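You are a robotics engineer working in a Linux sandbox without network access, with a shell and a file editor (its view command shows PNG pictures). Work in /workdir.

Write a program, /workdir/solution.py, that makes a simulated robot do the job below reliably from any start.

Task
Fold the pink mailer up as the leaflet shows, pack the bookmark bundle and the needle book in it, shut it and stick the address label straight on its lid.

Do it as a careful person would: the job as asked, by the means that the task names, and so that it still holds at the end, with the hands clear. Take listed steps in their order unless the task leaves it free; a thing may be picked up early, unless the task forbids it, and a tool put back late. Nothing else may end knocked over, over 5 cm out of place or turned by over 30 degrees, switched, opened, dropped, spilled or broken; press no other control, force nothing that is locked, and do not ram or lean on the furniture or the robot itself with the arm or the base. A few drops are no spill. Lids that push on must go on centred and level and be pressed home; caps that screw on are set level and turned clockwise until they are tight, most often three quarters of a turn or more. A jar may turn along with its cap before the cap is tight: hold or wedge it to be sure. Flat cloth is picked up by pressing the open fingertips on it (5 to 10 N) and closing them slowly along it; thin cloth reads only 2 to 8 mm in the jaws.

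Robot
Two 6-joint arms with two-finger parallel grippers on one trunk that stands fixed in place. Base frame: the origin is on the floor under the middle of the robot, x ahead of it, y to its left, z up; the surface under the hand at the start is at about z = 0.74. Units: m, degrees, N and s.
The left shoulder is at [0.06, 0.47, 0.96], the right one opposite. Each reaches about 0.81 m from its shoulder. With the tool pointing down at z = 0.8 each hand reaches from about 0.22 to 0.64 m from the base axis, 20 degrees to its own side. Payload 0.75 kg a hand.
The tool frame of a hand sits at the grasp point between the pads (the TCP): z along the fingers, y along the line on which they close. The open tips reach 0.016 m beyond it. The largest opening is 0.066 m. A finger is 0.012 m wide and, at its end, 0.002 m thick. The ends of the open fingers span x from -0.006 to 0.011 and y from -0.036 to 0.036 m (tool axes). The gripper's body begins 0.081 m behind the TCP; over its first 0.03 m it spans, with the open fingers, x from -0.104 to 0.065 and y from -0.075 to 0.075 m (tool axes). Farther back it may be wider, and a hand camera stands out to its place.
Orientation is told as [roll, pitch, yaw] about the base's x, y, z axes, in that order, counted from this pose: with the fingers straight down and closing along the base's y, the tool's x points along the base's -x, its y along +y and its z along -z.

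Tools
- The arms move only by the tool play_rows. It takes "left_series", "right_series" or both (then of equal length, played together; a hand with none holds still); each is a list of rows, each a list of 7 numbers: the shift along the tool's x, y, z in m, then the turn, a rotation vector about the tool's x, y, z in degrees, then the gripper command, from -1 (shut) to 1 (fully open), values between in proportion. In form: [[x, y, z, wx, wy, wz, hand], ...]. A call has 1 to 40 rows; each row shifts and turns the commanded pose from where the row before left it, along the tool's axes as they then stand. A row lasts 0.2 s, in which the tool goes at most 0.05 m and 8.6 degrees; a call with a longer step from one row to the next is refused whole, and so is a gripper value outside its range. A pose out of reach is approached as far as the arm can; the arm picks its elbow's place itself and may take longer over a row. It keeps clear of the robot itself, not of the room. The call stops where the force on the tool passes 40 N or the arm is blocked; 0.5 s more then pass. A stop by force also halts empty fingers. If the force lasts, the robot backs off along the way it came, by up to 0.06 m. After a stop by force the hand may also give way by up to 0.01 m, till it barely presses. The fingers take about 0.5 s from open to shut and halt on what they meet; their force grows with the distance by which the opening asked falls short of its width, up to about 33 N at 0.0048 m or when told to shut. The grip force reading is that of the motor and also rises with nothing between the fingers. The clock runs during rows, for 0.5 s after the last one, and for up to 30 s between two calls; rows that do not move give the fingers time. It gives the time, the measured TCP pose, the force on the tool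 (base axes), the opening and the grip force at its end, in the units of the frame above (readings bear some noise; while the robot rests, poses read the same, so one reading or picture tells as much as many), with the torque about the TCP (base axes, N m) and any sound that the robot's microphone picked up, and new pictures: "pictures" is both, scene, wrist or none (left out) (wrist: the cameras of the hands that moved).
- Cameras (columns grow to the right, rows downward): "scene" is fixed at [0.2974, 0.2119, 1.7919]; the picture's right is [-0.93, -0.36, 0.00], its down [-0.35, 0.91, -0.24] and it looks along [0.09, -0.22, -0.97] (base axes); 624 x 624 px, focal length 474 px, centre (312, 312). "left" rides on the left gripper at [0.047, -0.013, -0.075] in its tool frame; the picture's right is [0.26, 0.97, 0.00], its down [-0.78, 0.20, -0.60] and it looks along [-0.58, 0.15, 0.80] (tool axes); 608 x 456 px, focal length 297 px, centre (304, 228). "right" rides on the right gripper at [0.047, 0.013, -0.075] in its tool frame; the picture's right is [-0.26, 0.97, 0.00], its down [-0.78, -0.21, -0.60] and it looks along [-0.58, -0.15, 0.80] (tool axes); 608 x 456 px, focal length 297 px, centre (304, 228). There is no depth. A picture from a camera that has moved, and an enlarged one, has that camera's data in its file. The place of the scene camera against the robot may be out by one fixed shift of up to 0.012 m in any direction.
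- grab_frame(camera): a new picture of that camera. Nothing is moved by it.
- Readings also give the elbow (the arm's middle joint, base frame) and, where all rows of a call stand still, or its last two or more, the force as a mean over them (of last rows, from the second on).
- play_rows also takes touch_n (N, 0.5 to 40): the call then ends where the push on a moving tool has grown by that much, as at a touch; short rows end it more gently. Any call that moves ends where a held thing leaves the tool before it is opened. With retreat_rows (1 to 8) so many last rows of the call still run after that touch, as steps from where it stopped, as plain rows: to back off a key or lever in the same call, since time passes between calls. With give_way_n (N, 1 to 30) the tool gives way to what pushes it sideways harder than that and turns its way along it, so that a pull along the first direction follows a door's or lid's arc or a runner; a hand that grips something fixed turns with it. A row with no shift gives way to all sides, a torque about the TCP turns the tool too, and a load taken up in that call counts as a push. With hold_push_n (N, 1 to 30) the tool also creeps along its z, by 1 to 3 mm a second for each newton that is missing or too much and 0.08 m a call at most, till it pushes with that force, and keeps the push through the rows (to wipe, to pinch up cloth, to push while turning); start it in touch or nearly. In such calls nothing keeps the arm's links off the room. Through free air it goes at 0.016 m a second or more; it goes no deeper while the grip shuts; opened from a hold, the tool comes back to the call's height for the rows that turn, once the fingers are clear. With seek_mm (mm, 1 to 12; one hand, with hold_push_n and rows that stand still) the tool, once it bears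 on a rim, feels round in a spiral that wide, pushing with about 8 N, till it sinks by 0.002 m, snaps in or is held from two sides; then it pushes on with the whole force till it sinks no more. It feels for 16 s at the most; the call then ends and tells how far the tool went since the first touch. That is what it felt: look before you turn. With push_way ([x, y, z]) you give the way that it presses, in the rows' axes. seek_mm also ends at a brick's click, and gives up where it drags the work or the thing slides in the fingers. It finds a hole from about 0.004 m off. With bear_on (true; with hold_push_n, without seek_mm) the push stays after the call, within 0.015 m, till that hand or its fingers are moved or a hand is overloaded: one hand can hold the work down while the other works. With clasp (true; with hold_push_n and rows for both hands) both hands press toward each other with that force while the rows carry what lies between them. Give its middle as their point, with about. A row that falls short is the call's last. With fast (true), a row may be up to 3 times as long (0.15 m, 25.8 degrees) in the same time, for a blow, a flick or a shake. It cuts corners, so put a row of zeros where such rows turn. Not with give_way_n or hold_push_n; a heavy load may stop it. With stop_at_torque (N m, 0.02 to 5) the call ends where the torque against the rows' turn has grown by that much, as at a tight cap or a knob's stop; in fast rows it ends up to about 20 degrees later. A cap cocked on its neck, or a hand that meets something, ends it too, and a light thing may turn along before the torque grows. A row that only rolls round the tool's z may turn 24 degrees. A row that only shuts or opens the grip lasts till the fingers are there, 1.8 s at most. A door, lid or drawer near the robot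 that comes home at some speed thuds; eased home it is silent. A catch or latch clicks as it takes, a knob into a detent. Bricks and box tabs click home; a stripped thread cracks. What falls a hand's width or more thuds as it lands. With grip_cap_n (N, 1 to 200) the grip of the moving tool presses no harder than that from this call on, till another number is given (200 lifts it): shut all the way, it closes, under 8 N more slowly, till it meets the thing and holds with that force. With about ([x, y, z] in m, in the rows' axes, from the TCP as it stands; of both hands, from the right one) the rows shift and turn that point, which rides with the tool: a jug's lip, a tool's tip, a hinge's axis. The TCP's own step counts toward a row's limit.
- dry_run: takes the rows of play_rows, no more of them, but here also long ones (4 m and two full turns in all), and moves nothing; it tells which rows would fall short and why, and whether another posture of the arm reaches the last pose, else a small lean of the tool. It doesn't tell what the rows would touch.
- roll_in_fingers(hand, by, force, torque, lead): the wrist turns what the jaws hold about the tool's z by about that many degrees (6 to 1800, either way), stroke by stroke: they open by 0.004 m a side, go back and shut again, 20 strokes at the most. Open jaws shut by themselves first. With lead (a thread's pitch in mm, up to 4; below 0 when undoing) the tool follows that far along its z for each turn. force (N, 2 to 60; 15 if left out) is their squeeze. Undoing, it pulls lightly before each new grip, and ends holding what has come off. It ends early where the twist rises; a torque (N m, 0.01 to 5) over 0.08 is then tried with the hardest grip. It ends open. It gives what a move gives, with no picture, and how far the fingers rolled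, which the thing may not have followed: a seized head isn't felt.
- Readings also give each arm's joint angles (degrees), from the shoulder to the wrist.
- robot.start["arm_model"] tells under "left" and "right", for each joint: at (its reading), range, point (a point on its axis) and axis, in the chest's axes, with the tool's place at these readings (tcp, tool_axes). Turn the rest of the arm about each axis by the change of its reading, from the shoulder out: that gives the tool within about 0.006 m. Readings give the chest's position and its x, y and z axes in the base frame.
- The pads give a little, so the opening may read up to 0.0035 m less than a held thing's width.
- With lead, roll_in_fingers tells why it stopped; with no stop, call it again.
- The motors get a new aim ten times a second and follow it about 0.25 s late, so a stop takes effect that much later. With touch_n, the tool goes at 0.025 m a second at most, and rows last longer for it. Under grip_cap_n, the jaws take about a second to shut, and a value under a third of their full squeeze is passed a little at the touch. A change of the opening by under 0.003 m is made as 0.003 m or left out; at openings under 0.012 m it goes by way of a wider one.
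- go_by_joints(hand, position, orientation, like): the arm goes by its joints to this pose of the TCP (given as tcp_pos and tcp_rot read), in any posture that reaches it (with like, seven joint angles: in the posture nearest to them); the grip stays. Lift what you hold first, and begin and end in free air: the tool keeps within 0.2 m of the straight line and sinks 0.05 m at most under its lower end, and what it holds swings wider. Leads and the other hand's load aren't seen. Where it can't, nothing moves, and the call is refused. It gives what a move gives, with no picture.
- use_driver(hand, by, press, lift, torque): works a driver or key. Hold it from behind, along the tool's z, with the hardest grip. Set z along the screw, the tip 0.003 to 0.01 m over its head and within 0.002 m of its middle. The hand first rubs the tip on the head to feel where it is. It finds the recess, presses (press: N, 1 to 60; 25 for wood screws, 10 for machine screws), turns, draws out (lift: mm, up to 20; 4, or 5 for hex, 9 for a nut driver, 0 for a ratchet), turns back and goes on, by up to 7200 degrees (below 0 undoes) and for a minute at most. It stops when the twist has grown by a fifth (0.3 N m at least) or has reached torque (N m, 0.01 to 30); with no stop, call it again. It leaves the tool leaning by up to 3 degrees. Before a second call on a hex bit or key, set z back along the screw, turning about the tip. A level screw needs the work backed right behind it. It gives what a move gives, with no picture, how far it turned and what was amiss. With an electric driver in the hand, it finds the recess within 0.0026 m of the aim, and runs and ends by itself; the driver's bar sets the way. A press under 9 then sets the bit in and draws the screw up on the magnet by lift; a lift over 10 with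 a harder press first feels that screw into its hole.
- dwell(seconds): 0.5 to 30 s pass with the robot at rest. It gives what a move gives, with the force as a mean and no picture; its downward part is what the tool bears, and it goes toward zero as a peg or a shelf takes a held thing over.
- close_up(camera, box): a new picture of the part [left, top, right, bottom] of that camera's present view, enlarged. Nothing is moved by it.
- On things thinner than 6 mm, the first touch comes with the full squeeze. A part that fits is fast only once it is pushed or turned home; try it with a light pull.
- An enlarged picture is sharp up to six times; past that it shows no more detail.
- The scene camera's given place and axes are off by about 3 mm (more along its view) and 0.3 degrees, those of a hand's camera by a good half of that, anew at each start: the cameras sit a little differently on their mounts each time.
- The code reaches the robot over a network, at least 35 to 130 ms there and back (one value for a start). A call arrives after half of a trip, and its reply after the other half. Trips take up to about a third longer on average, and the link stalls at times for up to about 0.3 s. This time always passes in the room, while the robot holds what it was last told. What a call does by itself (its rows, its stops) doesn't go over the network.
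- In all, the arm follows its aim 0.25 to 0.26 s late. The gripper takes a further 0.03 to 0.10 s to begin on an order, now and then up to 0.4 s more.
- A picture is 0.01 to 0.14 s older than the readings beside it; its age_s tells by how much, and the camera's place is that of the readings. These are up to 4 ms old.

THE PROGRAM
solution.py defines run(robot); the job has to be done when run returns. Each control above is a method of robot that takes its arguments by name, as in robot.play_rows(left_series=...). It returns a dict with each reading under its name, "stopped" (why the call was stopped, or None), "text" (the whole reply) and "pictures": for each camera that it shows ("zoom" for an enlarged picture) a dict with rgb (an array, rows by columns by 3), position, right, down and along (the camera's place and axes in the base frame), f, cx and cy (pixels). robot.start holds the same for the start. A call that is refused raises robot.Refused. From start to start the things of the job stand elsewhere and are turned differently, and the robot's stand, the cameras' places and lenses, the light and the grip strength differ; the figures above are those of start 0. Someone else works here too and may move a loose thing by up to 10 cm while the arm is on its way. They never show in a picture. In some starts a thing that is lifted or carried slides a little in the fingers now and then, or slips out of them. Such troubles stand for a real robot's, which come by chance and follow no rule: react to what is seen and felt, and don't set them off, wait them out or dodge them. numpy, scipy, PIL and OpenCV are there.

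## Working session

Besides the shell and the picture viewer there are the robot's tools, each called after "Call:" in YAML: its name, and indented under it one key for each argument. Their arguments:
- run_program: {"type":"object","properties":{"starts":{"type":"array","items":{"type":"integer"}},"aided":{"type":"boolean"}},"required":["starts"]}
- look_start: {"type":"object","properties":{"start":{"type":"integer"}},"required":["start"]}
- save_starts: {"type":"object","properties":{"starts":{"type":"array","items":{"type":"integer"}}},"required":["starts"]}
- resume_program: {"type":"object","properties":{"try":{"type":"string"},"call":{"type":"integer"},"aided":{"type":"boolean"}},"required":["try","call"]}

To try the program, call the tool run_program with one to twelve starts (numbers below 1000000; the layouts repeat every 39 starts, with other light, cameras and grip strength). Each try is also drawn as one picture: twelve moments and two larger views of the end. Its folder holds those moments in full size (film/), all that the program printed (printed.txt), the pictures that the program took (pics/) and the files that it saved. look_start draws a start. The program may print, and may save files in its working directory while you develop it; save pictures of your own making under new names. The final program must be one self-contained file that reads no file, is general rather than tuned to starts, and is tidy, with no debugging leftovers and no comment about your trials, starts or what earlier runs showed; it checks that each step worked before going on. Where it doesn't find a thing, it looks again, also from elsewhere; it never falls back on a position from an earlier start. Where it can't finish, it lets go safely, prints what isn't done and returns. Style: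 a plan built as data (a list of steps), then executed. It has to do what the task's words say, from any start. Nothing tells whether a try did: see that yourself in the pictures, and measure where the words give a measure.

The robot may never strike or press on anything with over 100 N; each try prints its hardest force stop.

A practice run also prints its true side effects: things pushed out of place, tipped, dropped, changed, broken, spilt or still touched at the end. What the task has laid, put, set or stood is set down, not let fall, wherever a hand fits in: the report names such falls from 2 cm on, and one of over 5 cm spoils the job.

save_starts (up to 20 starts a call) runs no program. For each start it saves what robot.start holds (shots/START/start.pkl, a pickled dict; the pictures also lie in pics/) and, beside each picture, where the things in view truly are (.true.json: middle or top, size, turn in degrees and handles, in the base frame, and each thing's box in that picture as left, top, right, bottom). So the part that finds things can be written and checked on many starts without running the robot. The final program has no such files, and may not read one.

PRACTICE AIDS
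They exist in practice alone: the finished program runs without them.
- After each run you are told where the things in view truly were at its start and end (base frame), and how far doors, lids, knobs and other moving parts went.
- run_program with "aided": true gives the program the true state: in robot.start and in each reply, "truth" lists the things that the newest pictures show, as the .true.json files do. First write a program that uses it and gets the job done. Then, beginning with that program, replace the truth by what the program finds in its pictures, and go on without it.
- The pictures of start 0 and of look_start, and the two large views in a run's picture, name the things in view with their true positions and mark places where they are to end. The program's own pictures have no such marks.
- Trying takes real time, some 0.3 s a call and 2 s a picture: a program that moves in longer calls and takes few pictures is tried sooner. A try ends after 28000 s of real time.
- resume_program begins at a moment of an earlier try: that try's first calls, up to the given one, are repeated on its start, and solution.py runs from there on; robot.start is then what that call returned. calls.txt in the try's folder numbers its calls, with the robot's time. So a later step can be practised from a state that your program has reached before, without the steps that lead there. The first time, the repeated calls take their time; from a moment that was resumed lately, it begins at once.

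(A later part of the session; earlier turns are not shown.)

```bash
cd /workdir && cat dev/m1.py dev/v1.py
```

```text
# ---------------------------------------------------------------- the arms
PLAY=np.array([.13,.60,.35,.12,.12,.10])
STIFF=np.radians([150,530,450,156,74,21.])*1000
TIP=shift(2.5,0,16)
class Trouble(Exception): pass
class OutOfReach(Trouble): pass
class Swing:
    def __init__(s,T,bend=0): s.T=T; s.bend=bend
class Joints:
    def __init__(s,q): s.q=q
class Push:
    def __init__(s,*F): s.F=np.array(F,float)
class To:
    def __init__(s,T,F=None,width=None): s.T=T; s.F=F; s.width=width
class Grip:
    def __init__(s,w,rows=3): s.w=w; s.rows=rows
class Arm:
    def __init__(s,h,r):
        s.h=h; s.off=np.zeros(6); s.mount=np.eye(4); s.sgn=np.zeros(6); s.F=np.zeros(3); s.width=66 if r[h+'_opening']>.06 else -5
        s.read(r); s.resync()
    def read(s,r): s.q=refine(s.h,read_pose(r,s.h),read_joints(r,s.h)); s.opening=r[s.h+'_opening']*1000
    def resync(s): s.qc=s.q.copy(); s.qd=s.q.copy(); s.F=np.zeros(3)
    def tip(s,q=None): return fk(s.h,(s.q if q is None else q)+s.off)@TIP
    def goal(s): return s.tip(s.qd)
    def solve(s,T,near,weight=(1,1,1,1,1,1)):
        qs=[q-s.off for q in ik(s.h,T@inv(TIP))]
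        qs=[q for q in qs if np.all(q>LIMITS[:,0]+1.5) and np.all(q<LIMITS[:,1]-1.5)]
        if not qs: raise OutOfReach(f'the {s.h} hand cannot reach {T[:3,3].round()}')
        return min(qs,key=lambda q:np.abs((q-near)*weight).sum())
    def swing(s,q,end):
        """postures from q to end, a row apart; the forearm rolls only while the wrist is bent"""
        t=np.linspace(0,1,101); fine=q+np.outer(t,end-q)
        k=np.cumsum(np.minimum(np.abs(fine[:,4]),20)**2+1); roll=q[3]+(end[3]-q[3])*(k-k[0])/(k[-1]-k[0])
        fine[:,5]+=fine[:,3]-roll; fine[:,3]=roll; fine[:,5]=np.clip(fine[:,5],-173,173)
        Ts=[s.tip(x) for x in fine[::10]]; d=np.array([apart(a,b) for a,b in zip(Ts,Ts[1:])])
        cost=np.r_[0,np.cumsum(np.max([d[:,0]/35,d[:,1]/6.5,np.abs(np.diff(fine[::10],axis=0)).max(1)/9],0))]+t[::10]*1e-6
        u=np.interp(np.linspace(0,cost[-1],int(cost[-1])+2)[1:],cost,t[::10])
        return np.array([np.interp(u,t,x) for x in fine.T]).T
    def plan(s,way,speed,turn):
        q,width,F=s.qd,s.width,s.F; out=[]
        for w in way:
            A=s.tip(q)
            if isinstance(w,Grip): width=w.w; out+=[(q,width,F)]*w.rows
            elif isinstance(w,Push): out+=[(q,width,F+(w.F-F)*t) for t in (1/3,2/3,1)]; F=w.F
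            elif isinstance(w,(Swing,Joints)):
                end=w.q if isinstance(w,Joints) else s.solve(w.T,np.array([0,0,0,0,w.bend*90,0]),(0,0,0,1,abs(w.bend)*100,.3))
                out+=[(x,width,F) for x in s.swing(q,end)]; q=end
            else:
                w=w if isinstance(w,To) else To(w); F0,w0=F,width
                d,a=apart(A,w.T); n=int(np.ceil(max(d/(speed*.2),a/(turn*.2),1))); t=0
                while t<1-1e-9:
                    dt=min(1/n,1-t)
                    while True:
                        nxt=s.solve(between(A,w.T,t+dt),q)
                        if np.abs(nxt-q).max()<9: break
                        dt/=2
                        if dt<.02/n: raise OutOfReach(f'the {s.h} wrist cannot follow to {w.T[:3,3].round()}')
                    t+=dt; q=nxt
                    if w.F is not None: F=F0*(1-t)+np.array(w.F)*t
                    if w.width is not None: width=w0*(1-t)+w.width*t
                    out.append((q,width,F))
        return out
    def rows(s,steps):
        """commands that lead the soft, sticky joints to the wanted angles and push"""
        out=[]; s.expect=s.q.copy()
        for qd,width,F in steps:
            load=jacobian(s.h,qd+s.off,s.tip(qd)[:3,3]).T@F/STIFF
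            d=np.where(np.abs(qd-s.qd)>.03,qd-s.qd,load) if F.any() else qd-s.expect
            moves=np.abs(d)>(.005 if F.any() else .03)
            s.sgn=np.where(moves,np.sign(d),s.sgn); s.expect=np.where(moves,qd,s.expect)
            qc=qd+PLAY*s.sgn+load; A,B=fk(s.h,s.qc),fk(s.h,qc); D=inv(A)@B
            k=min(1,48/(apart(A,B)[0]+1e-9),8.3/(apart(A,B)[1]+1e-9))
            if k<1: qc=s.qc+(qc-s.qc)*k*.97; D=inv(A)@fk(s.h,qc)
            out.append([*map(float,D[:3,3]/1000),*map(float,logR(D[:3,:3])),float(np.clip(width/33-1,-1,1))])
            s.qc,s.qd,s.F,s.width=qc,qd,F,width
        return out
    def force(s):
        w=1/(STIFF*(PLAY+.05)); J=jacobian(s.h,s.q+s.off,s.tip()[:3,3]).T*w[:,None]
        return np.linalg.solve(J.T@J+np.eye(3)/8**2,J.T@(STIFF*(s.qc-s.q-PLAY*s.sgn*.7)*w))
class Rig:
    def __init__(s,robot):
        s.robot=robot; s.arm={h:Arm(h,robot.start) for h in HANDS}; s.last=robot.start; s.n=0; s.scene=robot.start['pictures']['scene']
    def call(s,name,**k):
        r=getattr(s.robot,name)(**k); s.n+=1
        if 'time_s' in r and 'left_tcp_pos' in r:
            s.last=r
            for a in s.arm.values(): a.read(r)
        if 'truth' in r: s.truth=r['truth']
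        return r
    def play(s,steps,free=True,hold=0,**opt):
        n=max(map(len,steps.values()))+hold; steps={h:p+p[-1:]*(n-len(p)) for h,p in steps.items()}
        if FAKE: s.robot.watch(s,steps)
        for k in range(0,n,40):
            r=s.call('play_rows',**{h+'_series':s.arm[h].rows(p[k:k+40]) for h,p in steps.items()},**opt)
            if 'short' in r['text']: print(s.n,[l[:150] for l in r['text'].split('\n') if 'short' in l])
            if r['stopped']:
                print('STOP',s.n,r['stopped'])
                for h in steps: s.arm[h].resync()
                return r
        for h in steps:
            a=s.arm[h]
            if (free is True or h in (free or ())) and not a.F.any(): a.qc=refine(h,fk(h,a.qc)@between(np.eye(4),inv(fk(h,a.expect))@fk(h,a.q),.7),a.qc)
        return r
    def move(s,speed=60,turn=25,free=True,opt={},hold=0,**ways):
        return s.play({h:s.arm[h].plan(w,speed,turn) for h,w in ways.items()},free,hold,**opt)
    def settle(s,*hs): return s.move(**{h:[Grip(s.arm[h].width,2)] for h in hs})
    def together(s,ends,n):
        """both hands go straight to their ends in the same n rows"""
        steps={}
        for h,e in ends.items():
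            a=s.arm[h]; q=a.qd; steps[h]=[]
            for t in np.linspace(0,1,n+1)[1:]:
                q=a.solve(between(a.goal(),e.T,t),q); steps[h].append((q,a.width,a.F if e.F is None else a.F*(1-t)+np.array(e.F)*t))
        return s.play(steps,False)
# ---------------------------------------------------------------- the mailer
TABLE=740; THICK=2.8
def mirrored(half): return half+[(-x,y) for x,y in half[::-1]]
EAR=[(87.4,54.5),(130.5,54.5),(134.6,58.8),(134.6,92.3),(109.5,106.7),(87.4,108.2)]
# name: parent, point on the crease, way from the crease into the panel, outline
PANELS={'base':(None,None,None,mirrored([(90.8,-51.5),(90.8,51.5)])),
 'front':('base',(0,-51.5),(0,-1),mirrored([(0.01,-99.3),(5.5,-100.8),(9.5,-104.8),(11,-110.3),(88,-110.3),(88,-51.5)])),
 'back':('base',(0,51.5),(0,1),mirrored([(88,51.5),(88,110.5)])),
 'lid':('back',(0,110.5),(0,1),mirrored([(80,110.5),(80,209.9)])),
 'tuck':('lid',(0,209.9),(0,1),mirrored([(74.8,209.9),(74.8,241),(73,248.8),(68.2,255.8),(61.2,260.3),(53,262)]))}
for side,sg in(('R',1),('L',-1)):
    for name,parent,x,poly in[('front ear','front',87.4,[(x,-y) for x,y in EAR[::-1]]),('back ear','back',87.4,EAR),
      ('outer','base',90.8,[(90.8,-53),(149.8,-53),(149.8,53),(90.8,53)]),('top',side+' outer',149.8,[(149.8,-48.7),(156.6,-48.7),(156.6,48.7),(149.8,48.7)]),
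      ('inner',side+' top',156.6,[(156.6,-48.4),(213.3,-45.6),(213.3,-10),(216.2,-8),(216.2,8),(213.3,10),(213.3,45.6),(156.6,48.4)]),
      ('wing','lid',79.5,[(79.5,112),(86.5,113.7),(94.7,117),(102.7,122.2),(112.7,131.6),(120.6,141.6),(129.1,155),(129.1,185.5),(79.5,203)])]:
        PANELS[side+' '+name]=(parent,(sg*x,0),(sg,0),[(sg*a,b) for a,b in poly][::sg])
def folded(name,folds):
    """takes points of the flat blank to where they are with these crease angles"""
    parent,p,d,_=PANELS[name]
    if parent is None: return np.eye(4)
    C=shift(*p,THICK/2)
    return folded(parent,folds)@C@pose(R=rv(folds.get(name,0)*np.array([d[1],-d[0],0])))@inv(C)
HALF=[(0,-99.3),(5.5,-100.8),(9.5,-104.8),(11,-110.3),(88,-110.3),(88,-108.2),(109.5,-106.7),(134.6,-92.3),(134.6,-58.8),(130.5,-54.5),(130.5,-53),(150.3,-53),(150.3,-48.7),(213.3,-45.6),(213.3,-10),(216.2,-8),(216.2,8),(213.3,10),(213.3,45.6),(150.3,48.7),(150.3,53),(130.5,53),(130.5,54.5),(134.6,58.8),(134.6,92.3),(109.5,106.7),(88,108.2),(88,110.8),(86.5,113.7),(94.7,117),(102.7,122.2),(112.7,131.6),(120.6,141.6),(129.1,155),(129.1,185.5),(80,203),(80,210),(74.8,210),(74.8,241),(73,248.8),(68.2,255.8),(61.2,260.3),(53,262)]
OUT=np.array(mirrored(HALF)[:-1]); SLOT=np.array([(82,-10.7),(82,10.7),(86.3,10.7),(86.3,-10.7)])
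def cam_pose(c): return pose(np.array(c['position'])*1000,ortho(np.c_[c['right'],c['down'],c['along']]))
def project(c,T,P):
    d=(P-T[:3,3])@T[:3,:3]; return d[...,:2]/np.maximum(d[...,2:],1)*c['f']+[c['cx']-.5,c['cy']-.5]
def samples(poly,step=1):
    P=[];D=[]; poly=np.array(poly,float)
    for a,b in zip(poly,np.roll(poly,-1,0)):
        l=np.linalg.norm(b-a); n=max(1,int(l/step)); t=(np.arange(n)+.5)/n
        P.append(a+np.outer(t,b-a)); D.append(np.tile((b-a)/l,(n,1)))
    return np.vstack(P),np.vstack(D)
def edge_points(rgb):
    im=cv2.GaussianBlur(rgb.astype('f4'),(0,0),1.0); F=im[...,0]-im[...,1]; S=im.sum(2)+30; H=F/S
    gx=cv2.Sobel(F,cv2.CV_32F,1,0)/8; gy=cv2.Sobel(F,cv2.CV_32F,0,1)/8; g=np.hypot(gx,gy)
    v,u=np.nonzero(g>6); n=-np.c_[gx[v,u],gy[v,u]]/g[v,u][:,None]; p=np.c_[u,v].astype(float)
    get=lambda I,q: map_coordinates(I,[q[:,1],q[:,0]],order=1,mode='nearest')
    a,b,c=get(g,p-n),g[v,u],get(g,p+n); k=(b>=a)&(b>c)
    p=p+n*(0.5*(a-c)/np.minimum(a-2*b+c,-1e-6))[:,None]
    k&=(get(H,p-3*n)>0.04)&(get(H,p+3.5*n)<-0.04)&(get(S,p-3*n)>250)
    return p[k],n[k]
def fit_flat(c,T0,M):
    p,n=edge_points(c['rgb'])
    P,D=map(np.vstack,zip(*[samples(x) for x in (OUT,SLOT,(SLOT*[-1,1])[::-1])]))
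    P=at(M,np.c_[P,0*P[:,0]+2.6]); D=np.c_[D,0*D[:,0]]@M[:3,:3].T
    x=np.zeros(6); mk=lambda x:T0@twist(x)
    for s in [25,25,20,15,10,8,6,4,3,2,1.5,1,1,.7,.7,.7]:
        T=mk(x); u=project(c,T,P); t=project(c,T,P+.1*D)-u; t/=np.linalg.norm(t,axis=1)[:,None]+1e-12; N=np.c_[-t[:,1],t[:,0]]
        W=3*s+4
        d,j=cKDTree(np.c_[u,N*W]).query(np.c_[p,n*W])
        res=lambda x:((project(c,mk(x),P[j])-p)*N[j]).sum(1)
        r=res(x); w=1/(1+(r/s)**2)**2*(d<4*s+3)
        J=np.stack([(res(x+1e-3*e)-r)/1e-3 for e in np.eye(6)],1)
        pr=np.diag(1/np.array([10]*3+[4]*3)**2)*(5*s)**2
        x=x-np.linalg.solve(J.T@(w[:,None]*J)+pr,J.T@(w*r)+pr@x)
    return mk(x),w.mean(),np.linalg.inv(J.T@(w[:,None]*J)+1e-6*np.eye(6))
```

```bash
cd /workdir && cat dev/d1.py dev/s1.py dev/t1.py
```

```text
# ---------------------------------------------------------------- dev helpers
NAMES={'front':'front wall','back':'back wall','lid':'lid','tuck':'tuck flap'}
for s_,n_ in(('R','right'),('L','left')):
    for a_,b_ in(('front ear','front ear'),('back ear','back ear'),('outer','outer wall'),('top','wall top'),('inner','inner wall'),('wing','lid wing')): NAMES[s_+' '+a_]=n_+' '+b_
def mailer_truth(tr):
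    m={x['name']:x for x in tr}['pink mailer']; return shift(m['centre'][0]*1000,m['centre'][1]*1000,TABLE)@Rz(m['yaw'])
def calibrate(rig,M):
    if FAKE: return M
    views=[]
    for (X,Y,Z,tilt,yaw,pit) in [(130,20,120,10,0,0),(110,-30,110,35,10,25),(120,60,130,25,70,10),(140,0,100,20,-35,20)]:
        r=rig.move(**{h:[Swing(pose(at(M,(-sg*X,Y,Z)),(Rx(-sg*tilt)@Ry(pit)@Rz(-sg*yaw))[:3,:3]@DOWN))] for h,sg in zip(HANDS,(1,-1))},hold=3,opt=dict(pictures='wrist'))
        for h in HANDS:
            c=r['pictures'][h]; T,w,cov=fit_flat(c,cam_pose(c),M)
            if w>.4: views.append((h,rig.arm[h].q.copy(),inv(read_pose(r,h))@cam_pose(c),T,cov))
            else: print('bad view',h,w)
    def err(x,v):
        h,q,C,T,cov=v; y=x[:12] if h=='left' else x[12:24]
        D=inv(fk(h,q+y[:6])@C@twist(y[6:]))@M@shift(x[24],x[25],0)@Rz(x[26])@inv(M)@T
        return np.r_[D[:3,3],logR(D[:3,:3])]
    W=[np.linalg.cholesky(np.linalg.inv(v[4]+np.diag([.5]*3+[.09]*3)**2)).T for v in views]
    sig=np.r_[np.tile([.4,.4,.5,1,1,4,1.5,1.5,1.5,.17,.17,.17],2),.5,.5,.35]
    x=least_squares(lambda x:np.r_[np.concatenate([w@err(x,v) for w,v in zip(W,views)]),x/sig],np.zeros(27),x_scale=sig).x
    for h,y in zip(HANDS,(x[:12],x[12:24])): rig.arm[h].off=y[:6]; rig.arm[h].mount=twist(y[6:])
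    return M@shift(x[24],x[25],0)@Rz(x[26])
def snap(rig,M,name,c=(0,20,30),w=150):
    if FAKE: return
    cam=rig.scene; p=at(M,c); T=cam_pose(cam); u=project(cam,T,p); k=w*cam['f']/at(inv(T),p)[2]
    r=rig.call('close_up',camera='scene',box=[int(np.clip(v,0,624)) for v in (u[0]-k,u[1]-k,u[0]+k,u[1]+k)])
    cv2.imwrite(f's{rig.n:03d}_{name}.png',r['pictures']['zoom']['rgb'][...,::-1])
def angles(rig,*names):
    if FAKE: return ''
    t={}
    for cam in('scene','left','right'):
        rig.call('grab_frame',camera=cam); t.update({x['name']:x for x in rig.truth})
        if names and all('pink mailer '+NAMES[n] in t for n in names): break
    rig.true={n:t['pink mailer '+v]['now'] for n,v in NAMES.items() if 'pink mailer '+v in t}; m=t.get('pink mailer',{})
    if m: rig.trueM=mailer_truth([m])
    ab=lambda n:''.join(w[0] for w in n.split()).upper() if ' ' in n else n
    return ' '.join(f"{ab(n)}={v:.0f}" for n,v in rig.true.items() if (n in names if names else abs(v)>1.5))+(f" @{(np.array(m['centre'])*1000).round().astype(int)}{m['yaw']:.0f}" if m else '')
def mark(rig,name,**k):
    pickle.dump(dict(rig={n:v for n,v in rig.__dict__.items() if n not in('robot','arm','last')},arm={h:a.__dict__ for h,a in rig.arm.items()},**k),open(('tmp/' if FAKE else '')+name+'.pkl','wb')); FAKE or print('mark',name,rig.n)
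def resume(robot,path):
    d=pickle.load(open('/workdir/runs/'+path+'.pkl','rb'))
    rig=Rig.__new__(Rig); rig.__dict__.update(d['rig']); rig.robot=robot; rig.last=robot.start; rig.arm={}
    for h in HANDS: a=rig.arm[h]=Arm.__new__(Arm); a.__dict__.update(d['arm'][h])
    if FAKE:
        robot.rig=rig; robot.folds=dict(rig.folds); robot.M=rig.M; robot.play_rows(left_series=0,right_series=0)
    return rig,d
def true_M(rig):
    if not FAKE:
        angles(rig,'back'); D=inv(rig.M)@rig.trueM; return D[:2,3].round(),round(atan2d(D[1,0],D[0,0]))
def things_from(truth):
    o={}
    for t in truth:
        c=np.array(t.get('centre',t.get('top',[0,0,0])))*1000; T=shift(c[0],c[1],TABLE)@Rz(t.get('yaw',0))
        if t['name']=='address label': o['feeder']=(T@shift(0,36,38),np.array([60,71,38]))
        if t['name']=='white order tray': o['tray']=(T@shift(0,0,10),np.array([85,115,11]))
    return o
# ---------------------------------------------------------------- room for the hands
def box_points(x,y,z):
    return np.array(np.meshgrid(*[np.linspace(a,b,int((b-a)/15)+2) for a,b in(x,y,z)])).reshape(3,-1).T
HULL=np.vstack([box_points((-32,20),(-77,77),(-117,-88)),box_points((20,62),(-30,30),(-108,-83)),box_points((-122,-60),(-27,27),(-155,-110)),box_points((-33,33),(-33,33),(-235,-117))])
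PLATFORM=(shift(-130,0,825),np.array([300,700,40]))
def box_distance(T,half,P):
    d=np.abs(at(inv(T),P))-half; return (np.linalg.norm(np.maximum(d,0),axis=1)+np.minimum(d.max(1),0)).min()
def ease(rig,h,poses):
    """how well a hand can go through these poses, and the way its wrist has to bend for that"""
    path=[between(A,B,t) for A,B in zip(poses,poses[1:]) for t in(0,.25,.5,.75)]+poses[-1:]
    qs=[ik(h,T@inv(TIP)) for T in path]
    if not all(qs): return -99,0
    q=np.array(qs)-rig.arm[h].off
    free=np.min([np.minimum(q-LIMITS[:,0],LIMITS[:,1]-q).min(2),np.abs(q[...,4])-10,(q[...,2]-25)/2],0).min(0)
    free[np.abs(np.diff(q,axis=0,prepend=q[:1])).max((0,2))>90]=-50
    P=np.vstack([at(T,HULL) for T in path[::2]])
    return min(2*free.max(),*[box_distance(*b,P) for b in(PLATFORM,*rig.things.values())]),(1,-1)[free.argmax()]
def choose(rig,h,options,poses,enough=16):
    """the first option that leaves enough room, else the best: its rating, itself and the wrist's bend"""
    best=(-999,None,0)
    for o in options:
        score,bend=ease(rig,h,poses(o))
        if score>=enough: return enough,o,bend
        if score>best[0]: best=score,o,bend
    return best
# ---------------------------------------------------------------- folding
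SIDE={'left':-1,'right':1}; OTHER={'left':'right','right':'left'}
EX,EY,EZ=np.eye(3)
def posed(F,sg,p,z,y,big,off=0):
    m=np.array([sg,1,1]); return F@hand(m*p,m*z,m*y,m*big,off)
def stand(M,sg,p,tilt,az,roll):
    """shut fingers on p, leaning toward az (0: their own side, 90: the lid), the big camera turned by roll from the upper side toward the lid"""
    z=lean(tilt,az); top=np.array([-cd(tilt)*cd(az),-cd(tilt)*sd(az),sd(tilt)]); big=cd(roll)*top+sd(roll)*np.array([-sd(az),cd(az),0])
    T=posed(M,sg,np.array(p,float),z,np.cross(z,big),big)
    return up(T,np.abs(T[2,:2])@[5.8,2.2])
def up(T,dz): return shift(0,0,dz)@T
def back(T,d): return T@shift(0,0,-d)
def moment(length,angle): return .08*length*min(angle,.45*angle+4.4)
def press(rig,h,T,force=25,bend=0):
    """shut fingers come down on the card at T and stay there"""
    travel(rig,h,up(T,40),bend,0,[up(T,8)],speed=100); rig.settle(h)
    rig.move(**{h:[T,Push(0,0,-force)]},speed=20,free=False)
def let_up(rig,h,*then):
    rig.move(**{h:[Push(0,0,0),back(rig.arm[h].goal(),25),*then]},speed=100,free=False)
def pry_pose(M,sg,edge,out,span,big,side,t,w):
    T=posed(M,sg,np.array([*edge,2.6])-span*out,(sd(t)*out-cd(t)*EZ)*cd(side)+sd(side)*big,cd(t)*out+sd(t)*EZ,big,-w/2)
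    return T@shift(-5.8*np.sign(side),0,0)
def pry(rig,h,name,P,span,grip,angle,bend):
    """one fingertip stands beside the crease, the other takes the cut edge and lifts it"""
    a=rig.arm[h]; w=min(66,span+5)
    travel(rig,h,up(P(-2,w),40),bend,w,[up(P(-2,w),8)],speed=100); rig.settle(h)
    rig.move(**{h:[P(-2,w),Push(0,0,-2*grip-4)]},speed=20,free=False); rig.held={h:span}
    rig.move(**{h:[Grip(0,9)]},free=False,opt=dict(grip_cap_n=grip)); w0=a.opening
    a.qd=a.solve(P(-2,w0),a.qd); rig.folds[name]=angle
    rig.move(**{h:[P(angle,w0)]},turn=15,free=False,hold=2); w1=a.opening; x=angles(rig,name); rig.held={}; rig.folds[name]=.55*(angle-8)
    rig.move(**{h:[Grip(66),Push(0,0,0),up(P(angle,w0),40)]},free=False,opt=dict(grip_cap_n=200))
    print('pry',name,round(w0,1),round(w1,1),x,angles(rig,name))
def wall_pose(M,sg,wall,angle,X,r,Z,slope,phi,w):
    """the pad that lies behind a wall: its tip at X, r from the crease and Z into the card"""
    v=EY*(1 if wall=='back' else -1); F=M@folded(wall,{wall:angle})
    z=-cd(slope)*(cd(phi)*EX+sd(phi)*v)-sd(slope)*EZ
    return posed(F,sg,X*EX+(51.5+r)*v+Z*EZ,z,EZ,v-.3*EX,-w/2)
def lag(a,n):
    """the push along n that the arm lacks to be where it should"""
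    J=n@jacobian(a.h,a.q+a.off,a.tip()[:3,3]); return n@(a.goal()-a.tip())[:3,3]/np.radians(J@(J/STIFF))
def swing_wall(rig,h,wall,keys,down=0,rest=None):
    a=rig.arm[h]; v=1 if wall=='back' else -1
    for k in keys:
        R=(rig.M@folded(wall,{wall:k[0]}))[:3,:3]; rig.folds[wall]=k[0]; rig.tag='%s%d'%(wall,k[0])
        need=moment(176,k[0]) if rest is None else 14*(k[0]-rest)
        rig.move(**{h:[To(wall_pose(rig.M,SIDE[h],wall,*k),R@[0,-v*down,need/k[2]+a.extra+1e-3],None if a.width<=0 else k[-1])]},speed=40,turn=15,free=False)
        a.extra=np.clip(a.extra+.8*lag(a,R[:,2]),-3,14)
        print(k[0],round(a.extra,1),angles(rig,wall,'lid','LR'[h=='right']+' wing','LR'[h=='right']+' '+wall+' ear'),(rig.M[:3,:3].T@a.force()).round(),round(a.opening,1))
LIFT=[(0,135,116,2,42,-12,66),(0,118,116,2,42,-12,66),(2,68,110,3,36,-10,66),(15,68,100,-3,26,-4,66),(30,72,82,0,12,8,66),(45,72,66,0,4,20,50),(60,72,53,0,0,28,20)]
STANDS=[((10,-5,3),35,-30,0),((10,-5,3),45,-20,0),((15,0,3),25,15,-30),((0,12,3),15,-15,30),((0,24,3),25,-30,30),((0,24,3),15,-60,0)]
def pinched(angle,slope=0,phi=28): return angle,72,53,0,slope,phi,2.8
def park(rig,h):
    travel(rig,h,stand(shift(330,0,TABLE)@Rz(-90),SIDE[h],(290,0,200),15,30,90),1)
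def raise_back(rig,goal):
    M=rig.M; plans=[]
    for h in HANDS:
        sg=SIDE[h]; prying=lambda side:lambda t,w:pry_pose(M,sg,(129.1,168),EX,56,EY,side,t,w)
        p=choose(rig,h,(0,15,25,35),lambda side:[up(prying(side)(0,60),70),prying(side)(0,60),prying(side)(26,55)])
        l=choose(rig,h,[0],lambda _:[wall_pose(M,sg,'back',*k) for k in LIFT]+[wall_pose(goal,sg,'back',*pinched(t)) for t in(60,100,135)])
        s=choose(rig,OTHER[h],[(k,((0,-10,3),35,-75,roll)) for k in STANDS for roll in(110,-90)],lambda k:[up(stand(M,-sg,*k[0]),70),stand(M,-sg,*k[0]),stand(goal,-sg,*k[1])])
        plans.append((min(p[0],l[0],s[0])-p[1]/20,h,p,l,s))
    score,h,p,l,s=max(plans,key=lambda x:x[0]); o=OTHER[h]; sg=SIDE[h]; a=rig.arm[h]; print(round(score),h,*[(round(x[0]),*x[1:]) for x in(p,l,s)])
    rig.tag='park'; park(rig,o)
    rig.tag='pry'; pry(rig,h,'LR'[h=='right']+' wing',lambda t,w:pry_pose(M,sg,(129.1,168),EX,56,EY,p[1],t,w),56,6,24,p[2])
    T=wall_pose(M,sg,'back',*LIFT[0])
    rig.tag='near'; travel(rig,h,up(T,60),l[2])
    rig.tag='hold'; press(rig,o,stand(M,-sg,*s[1][0]),18,s[2]); print('moved',true_M(rig),at(inv(M),rig.arm[o].tip()[:3,3]).round(1))
    rig.tag='under'; rig.move(**{h:[up(T,6)]}); rig.settle(h); a.extra=0; a.width=66; mark(rig,'under')
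    swing_wall(rig,h,'back',LIFT)
    if not FAKE and rig.true['back']<40: return
    rig.held={h:2.8}; rig.folds['LR'[h=='right']+' wing']=0
    rig.move(**{h:[To(wall_pose(M,sg,'back',*pinched(60)),None,4),Grip(0,5)]},speed=10,free=False); mark(rig,'pinched',h=h)
    return h,s[1][1]
def slide(rig,h,k,goal):
    M=rig.M; o=OTHER[h]; sg=SIDE[h]; a,b=rig.arm[h],rig.arm[o]
    rig.tag='slide'; rig.M=goal
    ends={h:To(goal@inv(M)@a.goal(),goal[:3,:3]@M[:3,:3].T@a.F),o:To(stand(goal,-sg,*k),(0,0,-12))}
    rig.move(**{o:[Push(0,0,-12)]},free=False); rig.together(ends,30); rig.move(**{o:[Push(0,0,-25)]},free=False)
    rig.move(**{h:[Grip(20)]},free=False); rig.held={}
    print('slid',true_M(rig),(inv(goal)@a.tip()@inv(wall_pose(np.eye(4),sg,'back',*pinched(60))))[:3,3].round(),at(inv(goal),b.tip()[:3,3]).round(1))
    if not FAKE: rig.M=rig.trueM
def overfold_back(rig,h):
    o=OTHER[h]; sg=SIDE[h]; a,b=rig.arm[h],rig.arm[o]; K=lambda t:(t,70,50,0,np.interp(t,[80,135],[0,-20]),25,np.interp(t,[80,135],[20,32]))
    swing_wall(rig,h,'back',[K(t) for t in(60,75,90,105,115,125,132,138,138)]); snap(rig,rig.M,'a133',(0,0,50),170); mark(rig,'a133',h=h)
    rig.call('dwell',seconds=30); a.extra=0
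    swing_wall(rig,h,'back',[K(t) for t in(110,82)],0,82)
    rig.tag='out'; T=wall_pose(rig.M,sg,'back',*K(76)); rig.move(**{h:[To(T,(0,0,0),40),back(T,100)]},free=False); print(angles(rig)); mark(rig,'backdone',h=h)
# ---------------------------------------------------------------- free travel
def shell(x,y,z,step=14):
    g=[np.linspace(a,b,int((b-a)/step)+2) for a,b in(x,y,z)]; P=np.array(np.meshgrid(*g)).reshape(3,-1).T
    return P[np.any([(P[:,i]==g[i][0])|(P[:,i]==g[i][-1]) for i in range(3)],0)]
FINGER=np.array([(x,y,-d) for d in(0,10,22,36,53,70,85) for x in np.linspace(np.interp(d,[0,75],[-5.8,-32]),np.interp(d,[0,55,70],[5.8,16,26]),2+d//30) for y in(0,np.interp(d,[0,53,70],[2.2,24,26]))])
BODY=np.vstack([shell((-32,20),(-77,77),(-117,-88)),shell((20,62),(-30,30),(-108,-83)),shell((-122,-60),(-27,27),(-155,-110)),shell((-30,26),(-28,28),(-235,-117),20)])
FOREARM=shell((-25,25),(-25,25),(-300,10),25)
def arm_points(h,q,width):
    L=links(h,q); F=FINGER+[0,max(width,0)/2,0]
    return np.vstack([at(L[5]@TIP,np.vstack([F,F*[1,-1,1],BODY])),at(L[3],FOREARM)])
def inside(poly,P):
    return np.array([cv2.pointPolygonTest(np.array(poly,'f4'),tuple(map(float,p)),False)>=0 for p in P])
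def fill(poly,step=8):
    lo,hi=np.min(poly,0),np.max(poly,0); P=np.mgrid[lo[0]:hi[0]:step,lo[1]:hi[1]:step].reshape(2,-1).T
    P=np.vstack([P[inside(poly,P)],samples(poly,step)[0]]); return np.c_[P,np.full(len(P),THICK/2)]
CARD={n:fill(p[3]) for n,p in PANELS.items()}
LEAFLET=np.array([-sd(60),0,cd(60)]),np.array([575,0,TABLE])
def room_test(rig,h):
    """a function that tells how far an arm posture keeps from everything"""
    b=rig.arm[OTHER[h]]; boxes=[PLATFORM,*rig.things.values()]
    card=cKDTree(np.vstack([at(rig.M@folded(n,rig.folds),P) for n,P in CARD.items()])); other=cKDTree(arm_points(b.h,b.qd+b.off,b.width))
    def room(q,width):
        P=arm_points(h,q,width)
        return min(card.query(P,distance_upper_bound=40)[0].min(),other.query(P,distance_upper_bound=60)[0].min()-15,P[:,2].min()-TABLE,((P-LEAFLET[1])@LEAFLET[0]).min(),*[box_distance(*x,P[:-len(FOREARM)] if x is PLATFORM else P) for x in boxes])
    return room
def travel(rig,h,T,bend=0,width=None,then=(),**how):
    """takes a free hand to T by the first way that keeps clear of everything"""
    a=rig.arm[h]; room=room_test(rig,h); A=a.goal(); out=-SIDE[h]; width=a.width if width is None else width; wide=max(width,a.width)
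    q0,q1=a.qd,a.solve(T,np.array([0,0,0,0,bend*90,0]),(0,0,0,1,abs(bend)*100,.3)) if bend else a.solve(T,a.qd)
    def near(T,q):
        yield []
        for S in(up(T,60),back(T,60),shift(0,60*out,70)@T,shift(-50,40*out,80)@T,up(back(T,70),80),shift(-30,130*out,130)@T):
            try: v=a.solve(S,q)
            except OutOfReach: continue
            if np.abs(v-q).max()<60: yield [v]
    def aside(q): return np.r_[-8*out,-5,100,q[3:]]
    routes=[[*u,*v,q1] for u in near(A,q0) for v in near(T,q1)]
    routes+=[[*u,aside((u or [q0])[0]),aside((v or [q1])[0]),*v,q1] for u in near(A,q0) for v in near(T,q1)]
    routes.sort(key=lambda r:np.abs(np.diff([q0,*r],axis=0)*[2,2,2,1,1,.5]).max(1).sum()+10*len(r))
    ends=[(a.tip(q)[:3,3],room(q+a.off,wide)-3) for q in(q0,q1)]; best=(-999,None); legs={}
    def leg(p,q):
        key=p.tobytes()+q.tobytes()
        if key not in legs:
            legs[key]=min(room(x+a.off,wide)-min(25,*[r+.2*np.linalg.norm(a.tip(x)[:3,3]-e) for e,r in ends]) for x in a.swing(p,q))
        return legs[key]
    for r in routes:
        margin=np.inf
        for p,q in zip([q0,*r],r):
            margin=min(margin,leg(p,q))
            if margin<=best[0]: break
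        else: best=margin,r
        if best[0]>=0: break
    if best[0]<0: print('tight way',h,getattr(rig,'tag',''),round(best[0]))
    return rig.move(**{h:[Grip(width,1),*[Joints(q) for q in best[1]],*then]},**how)
```

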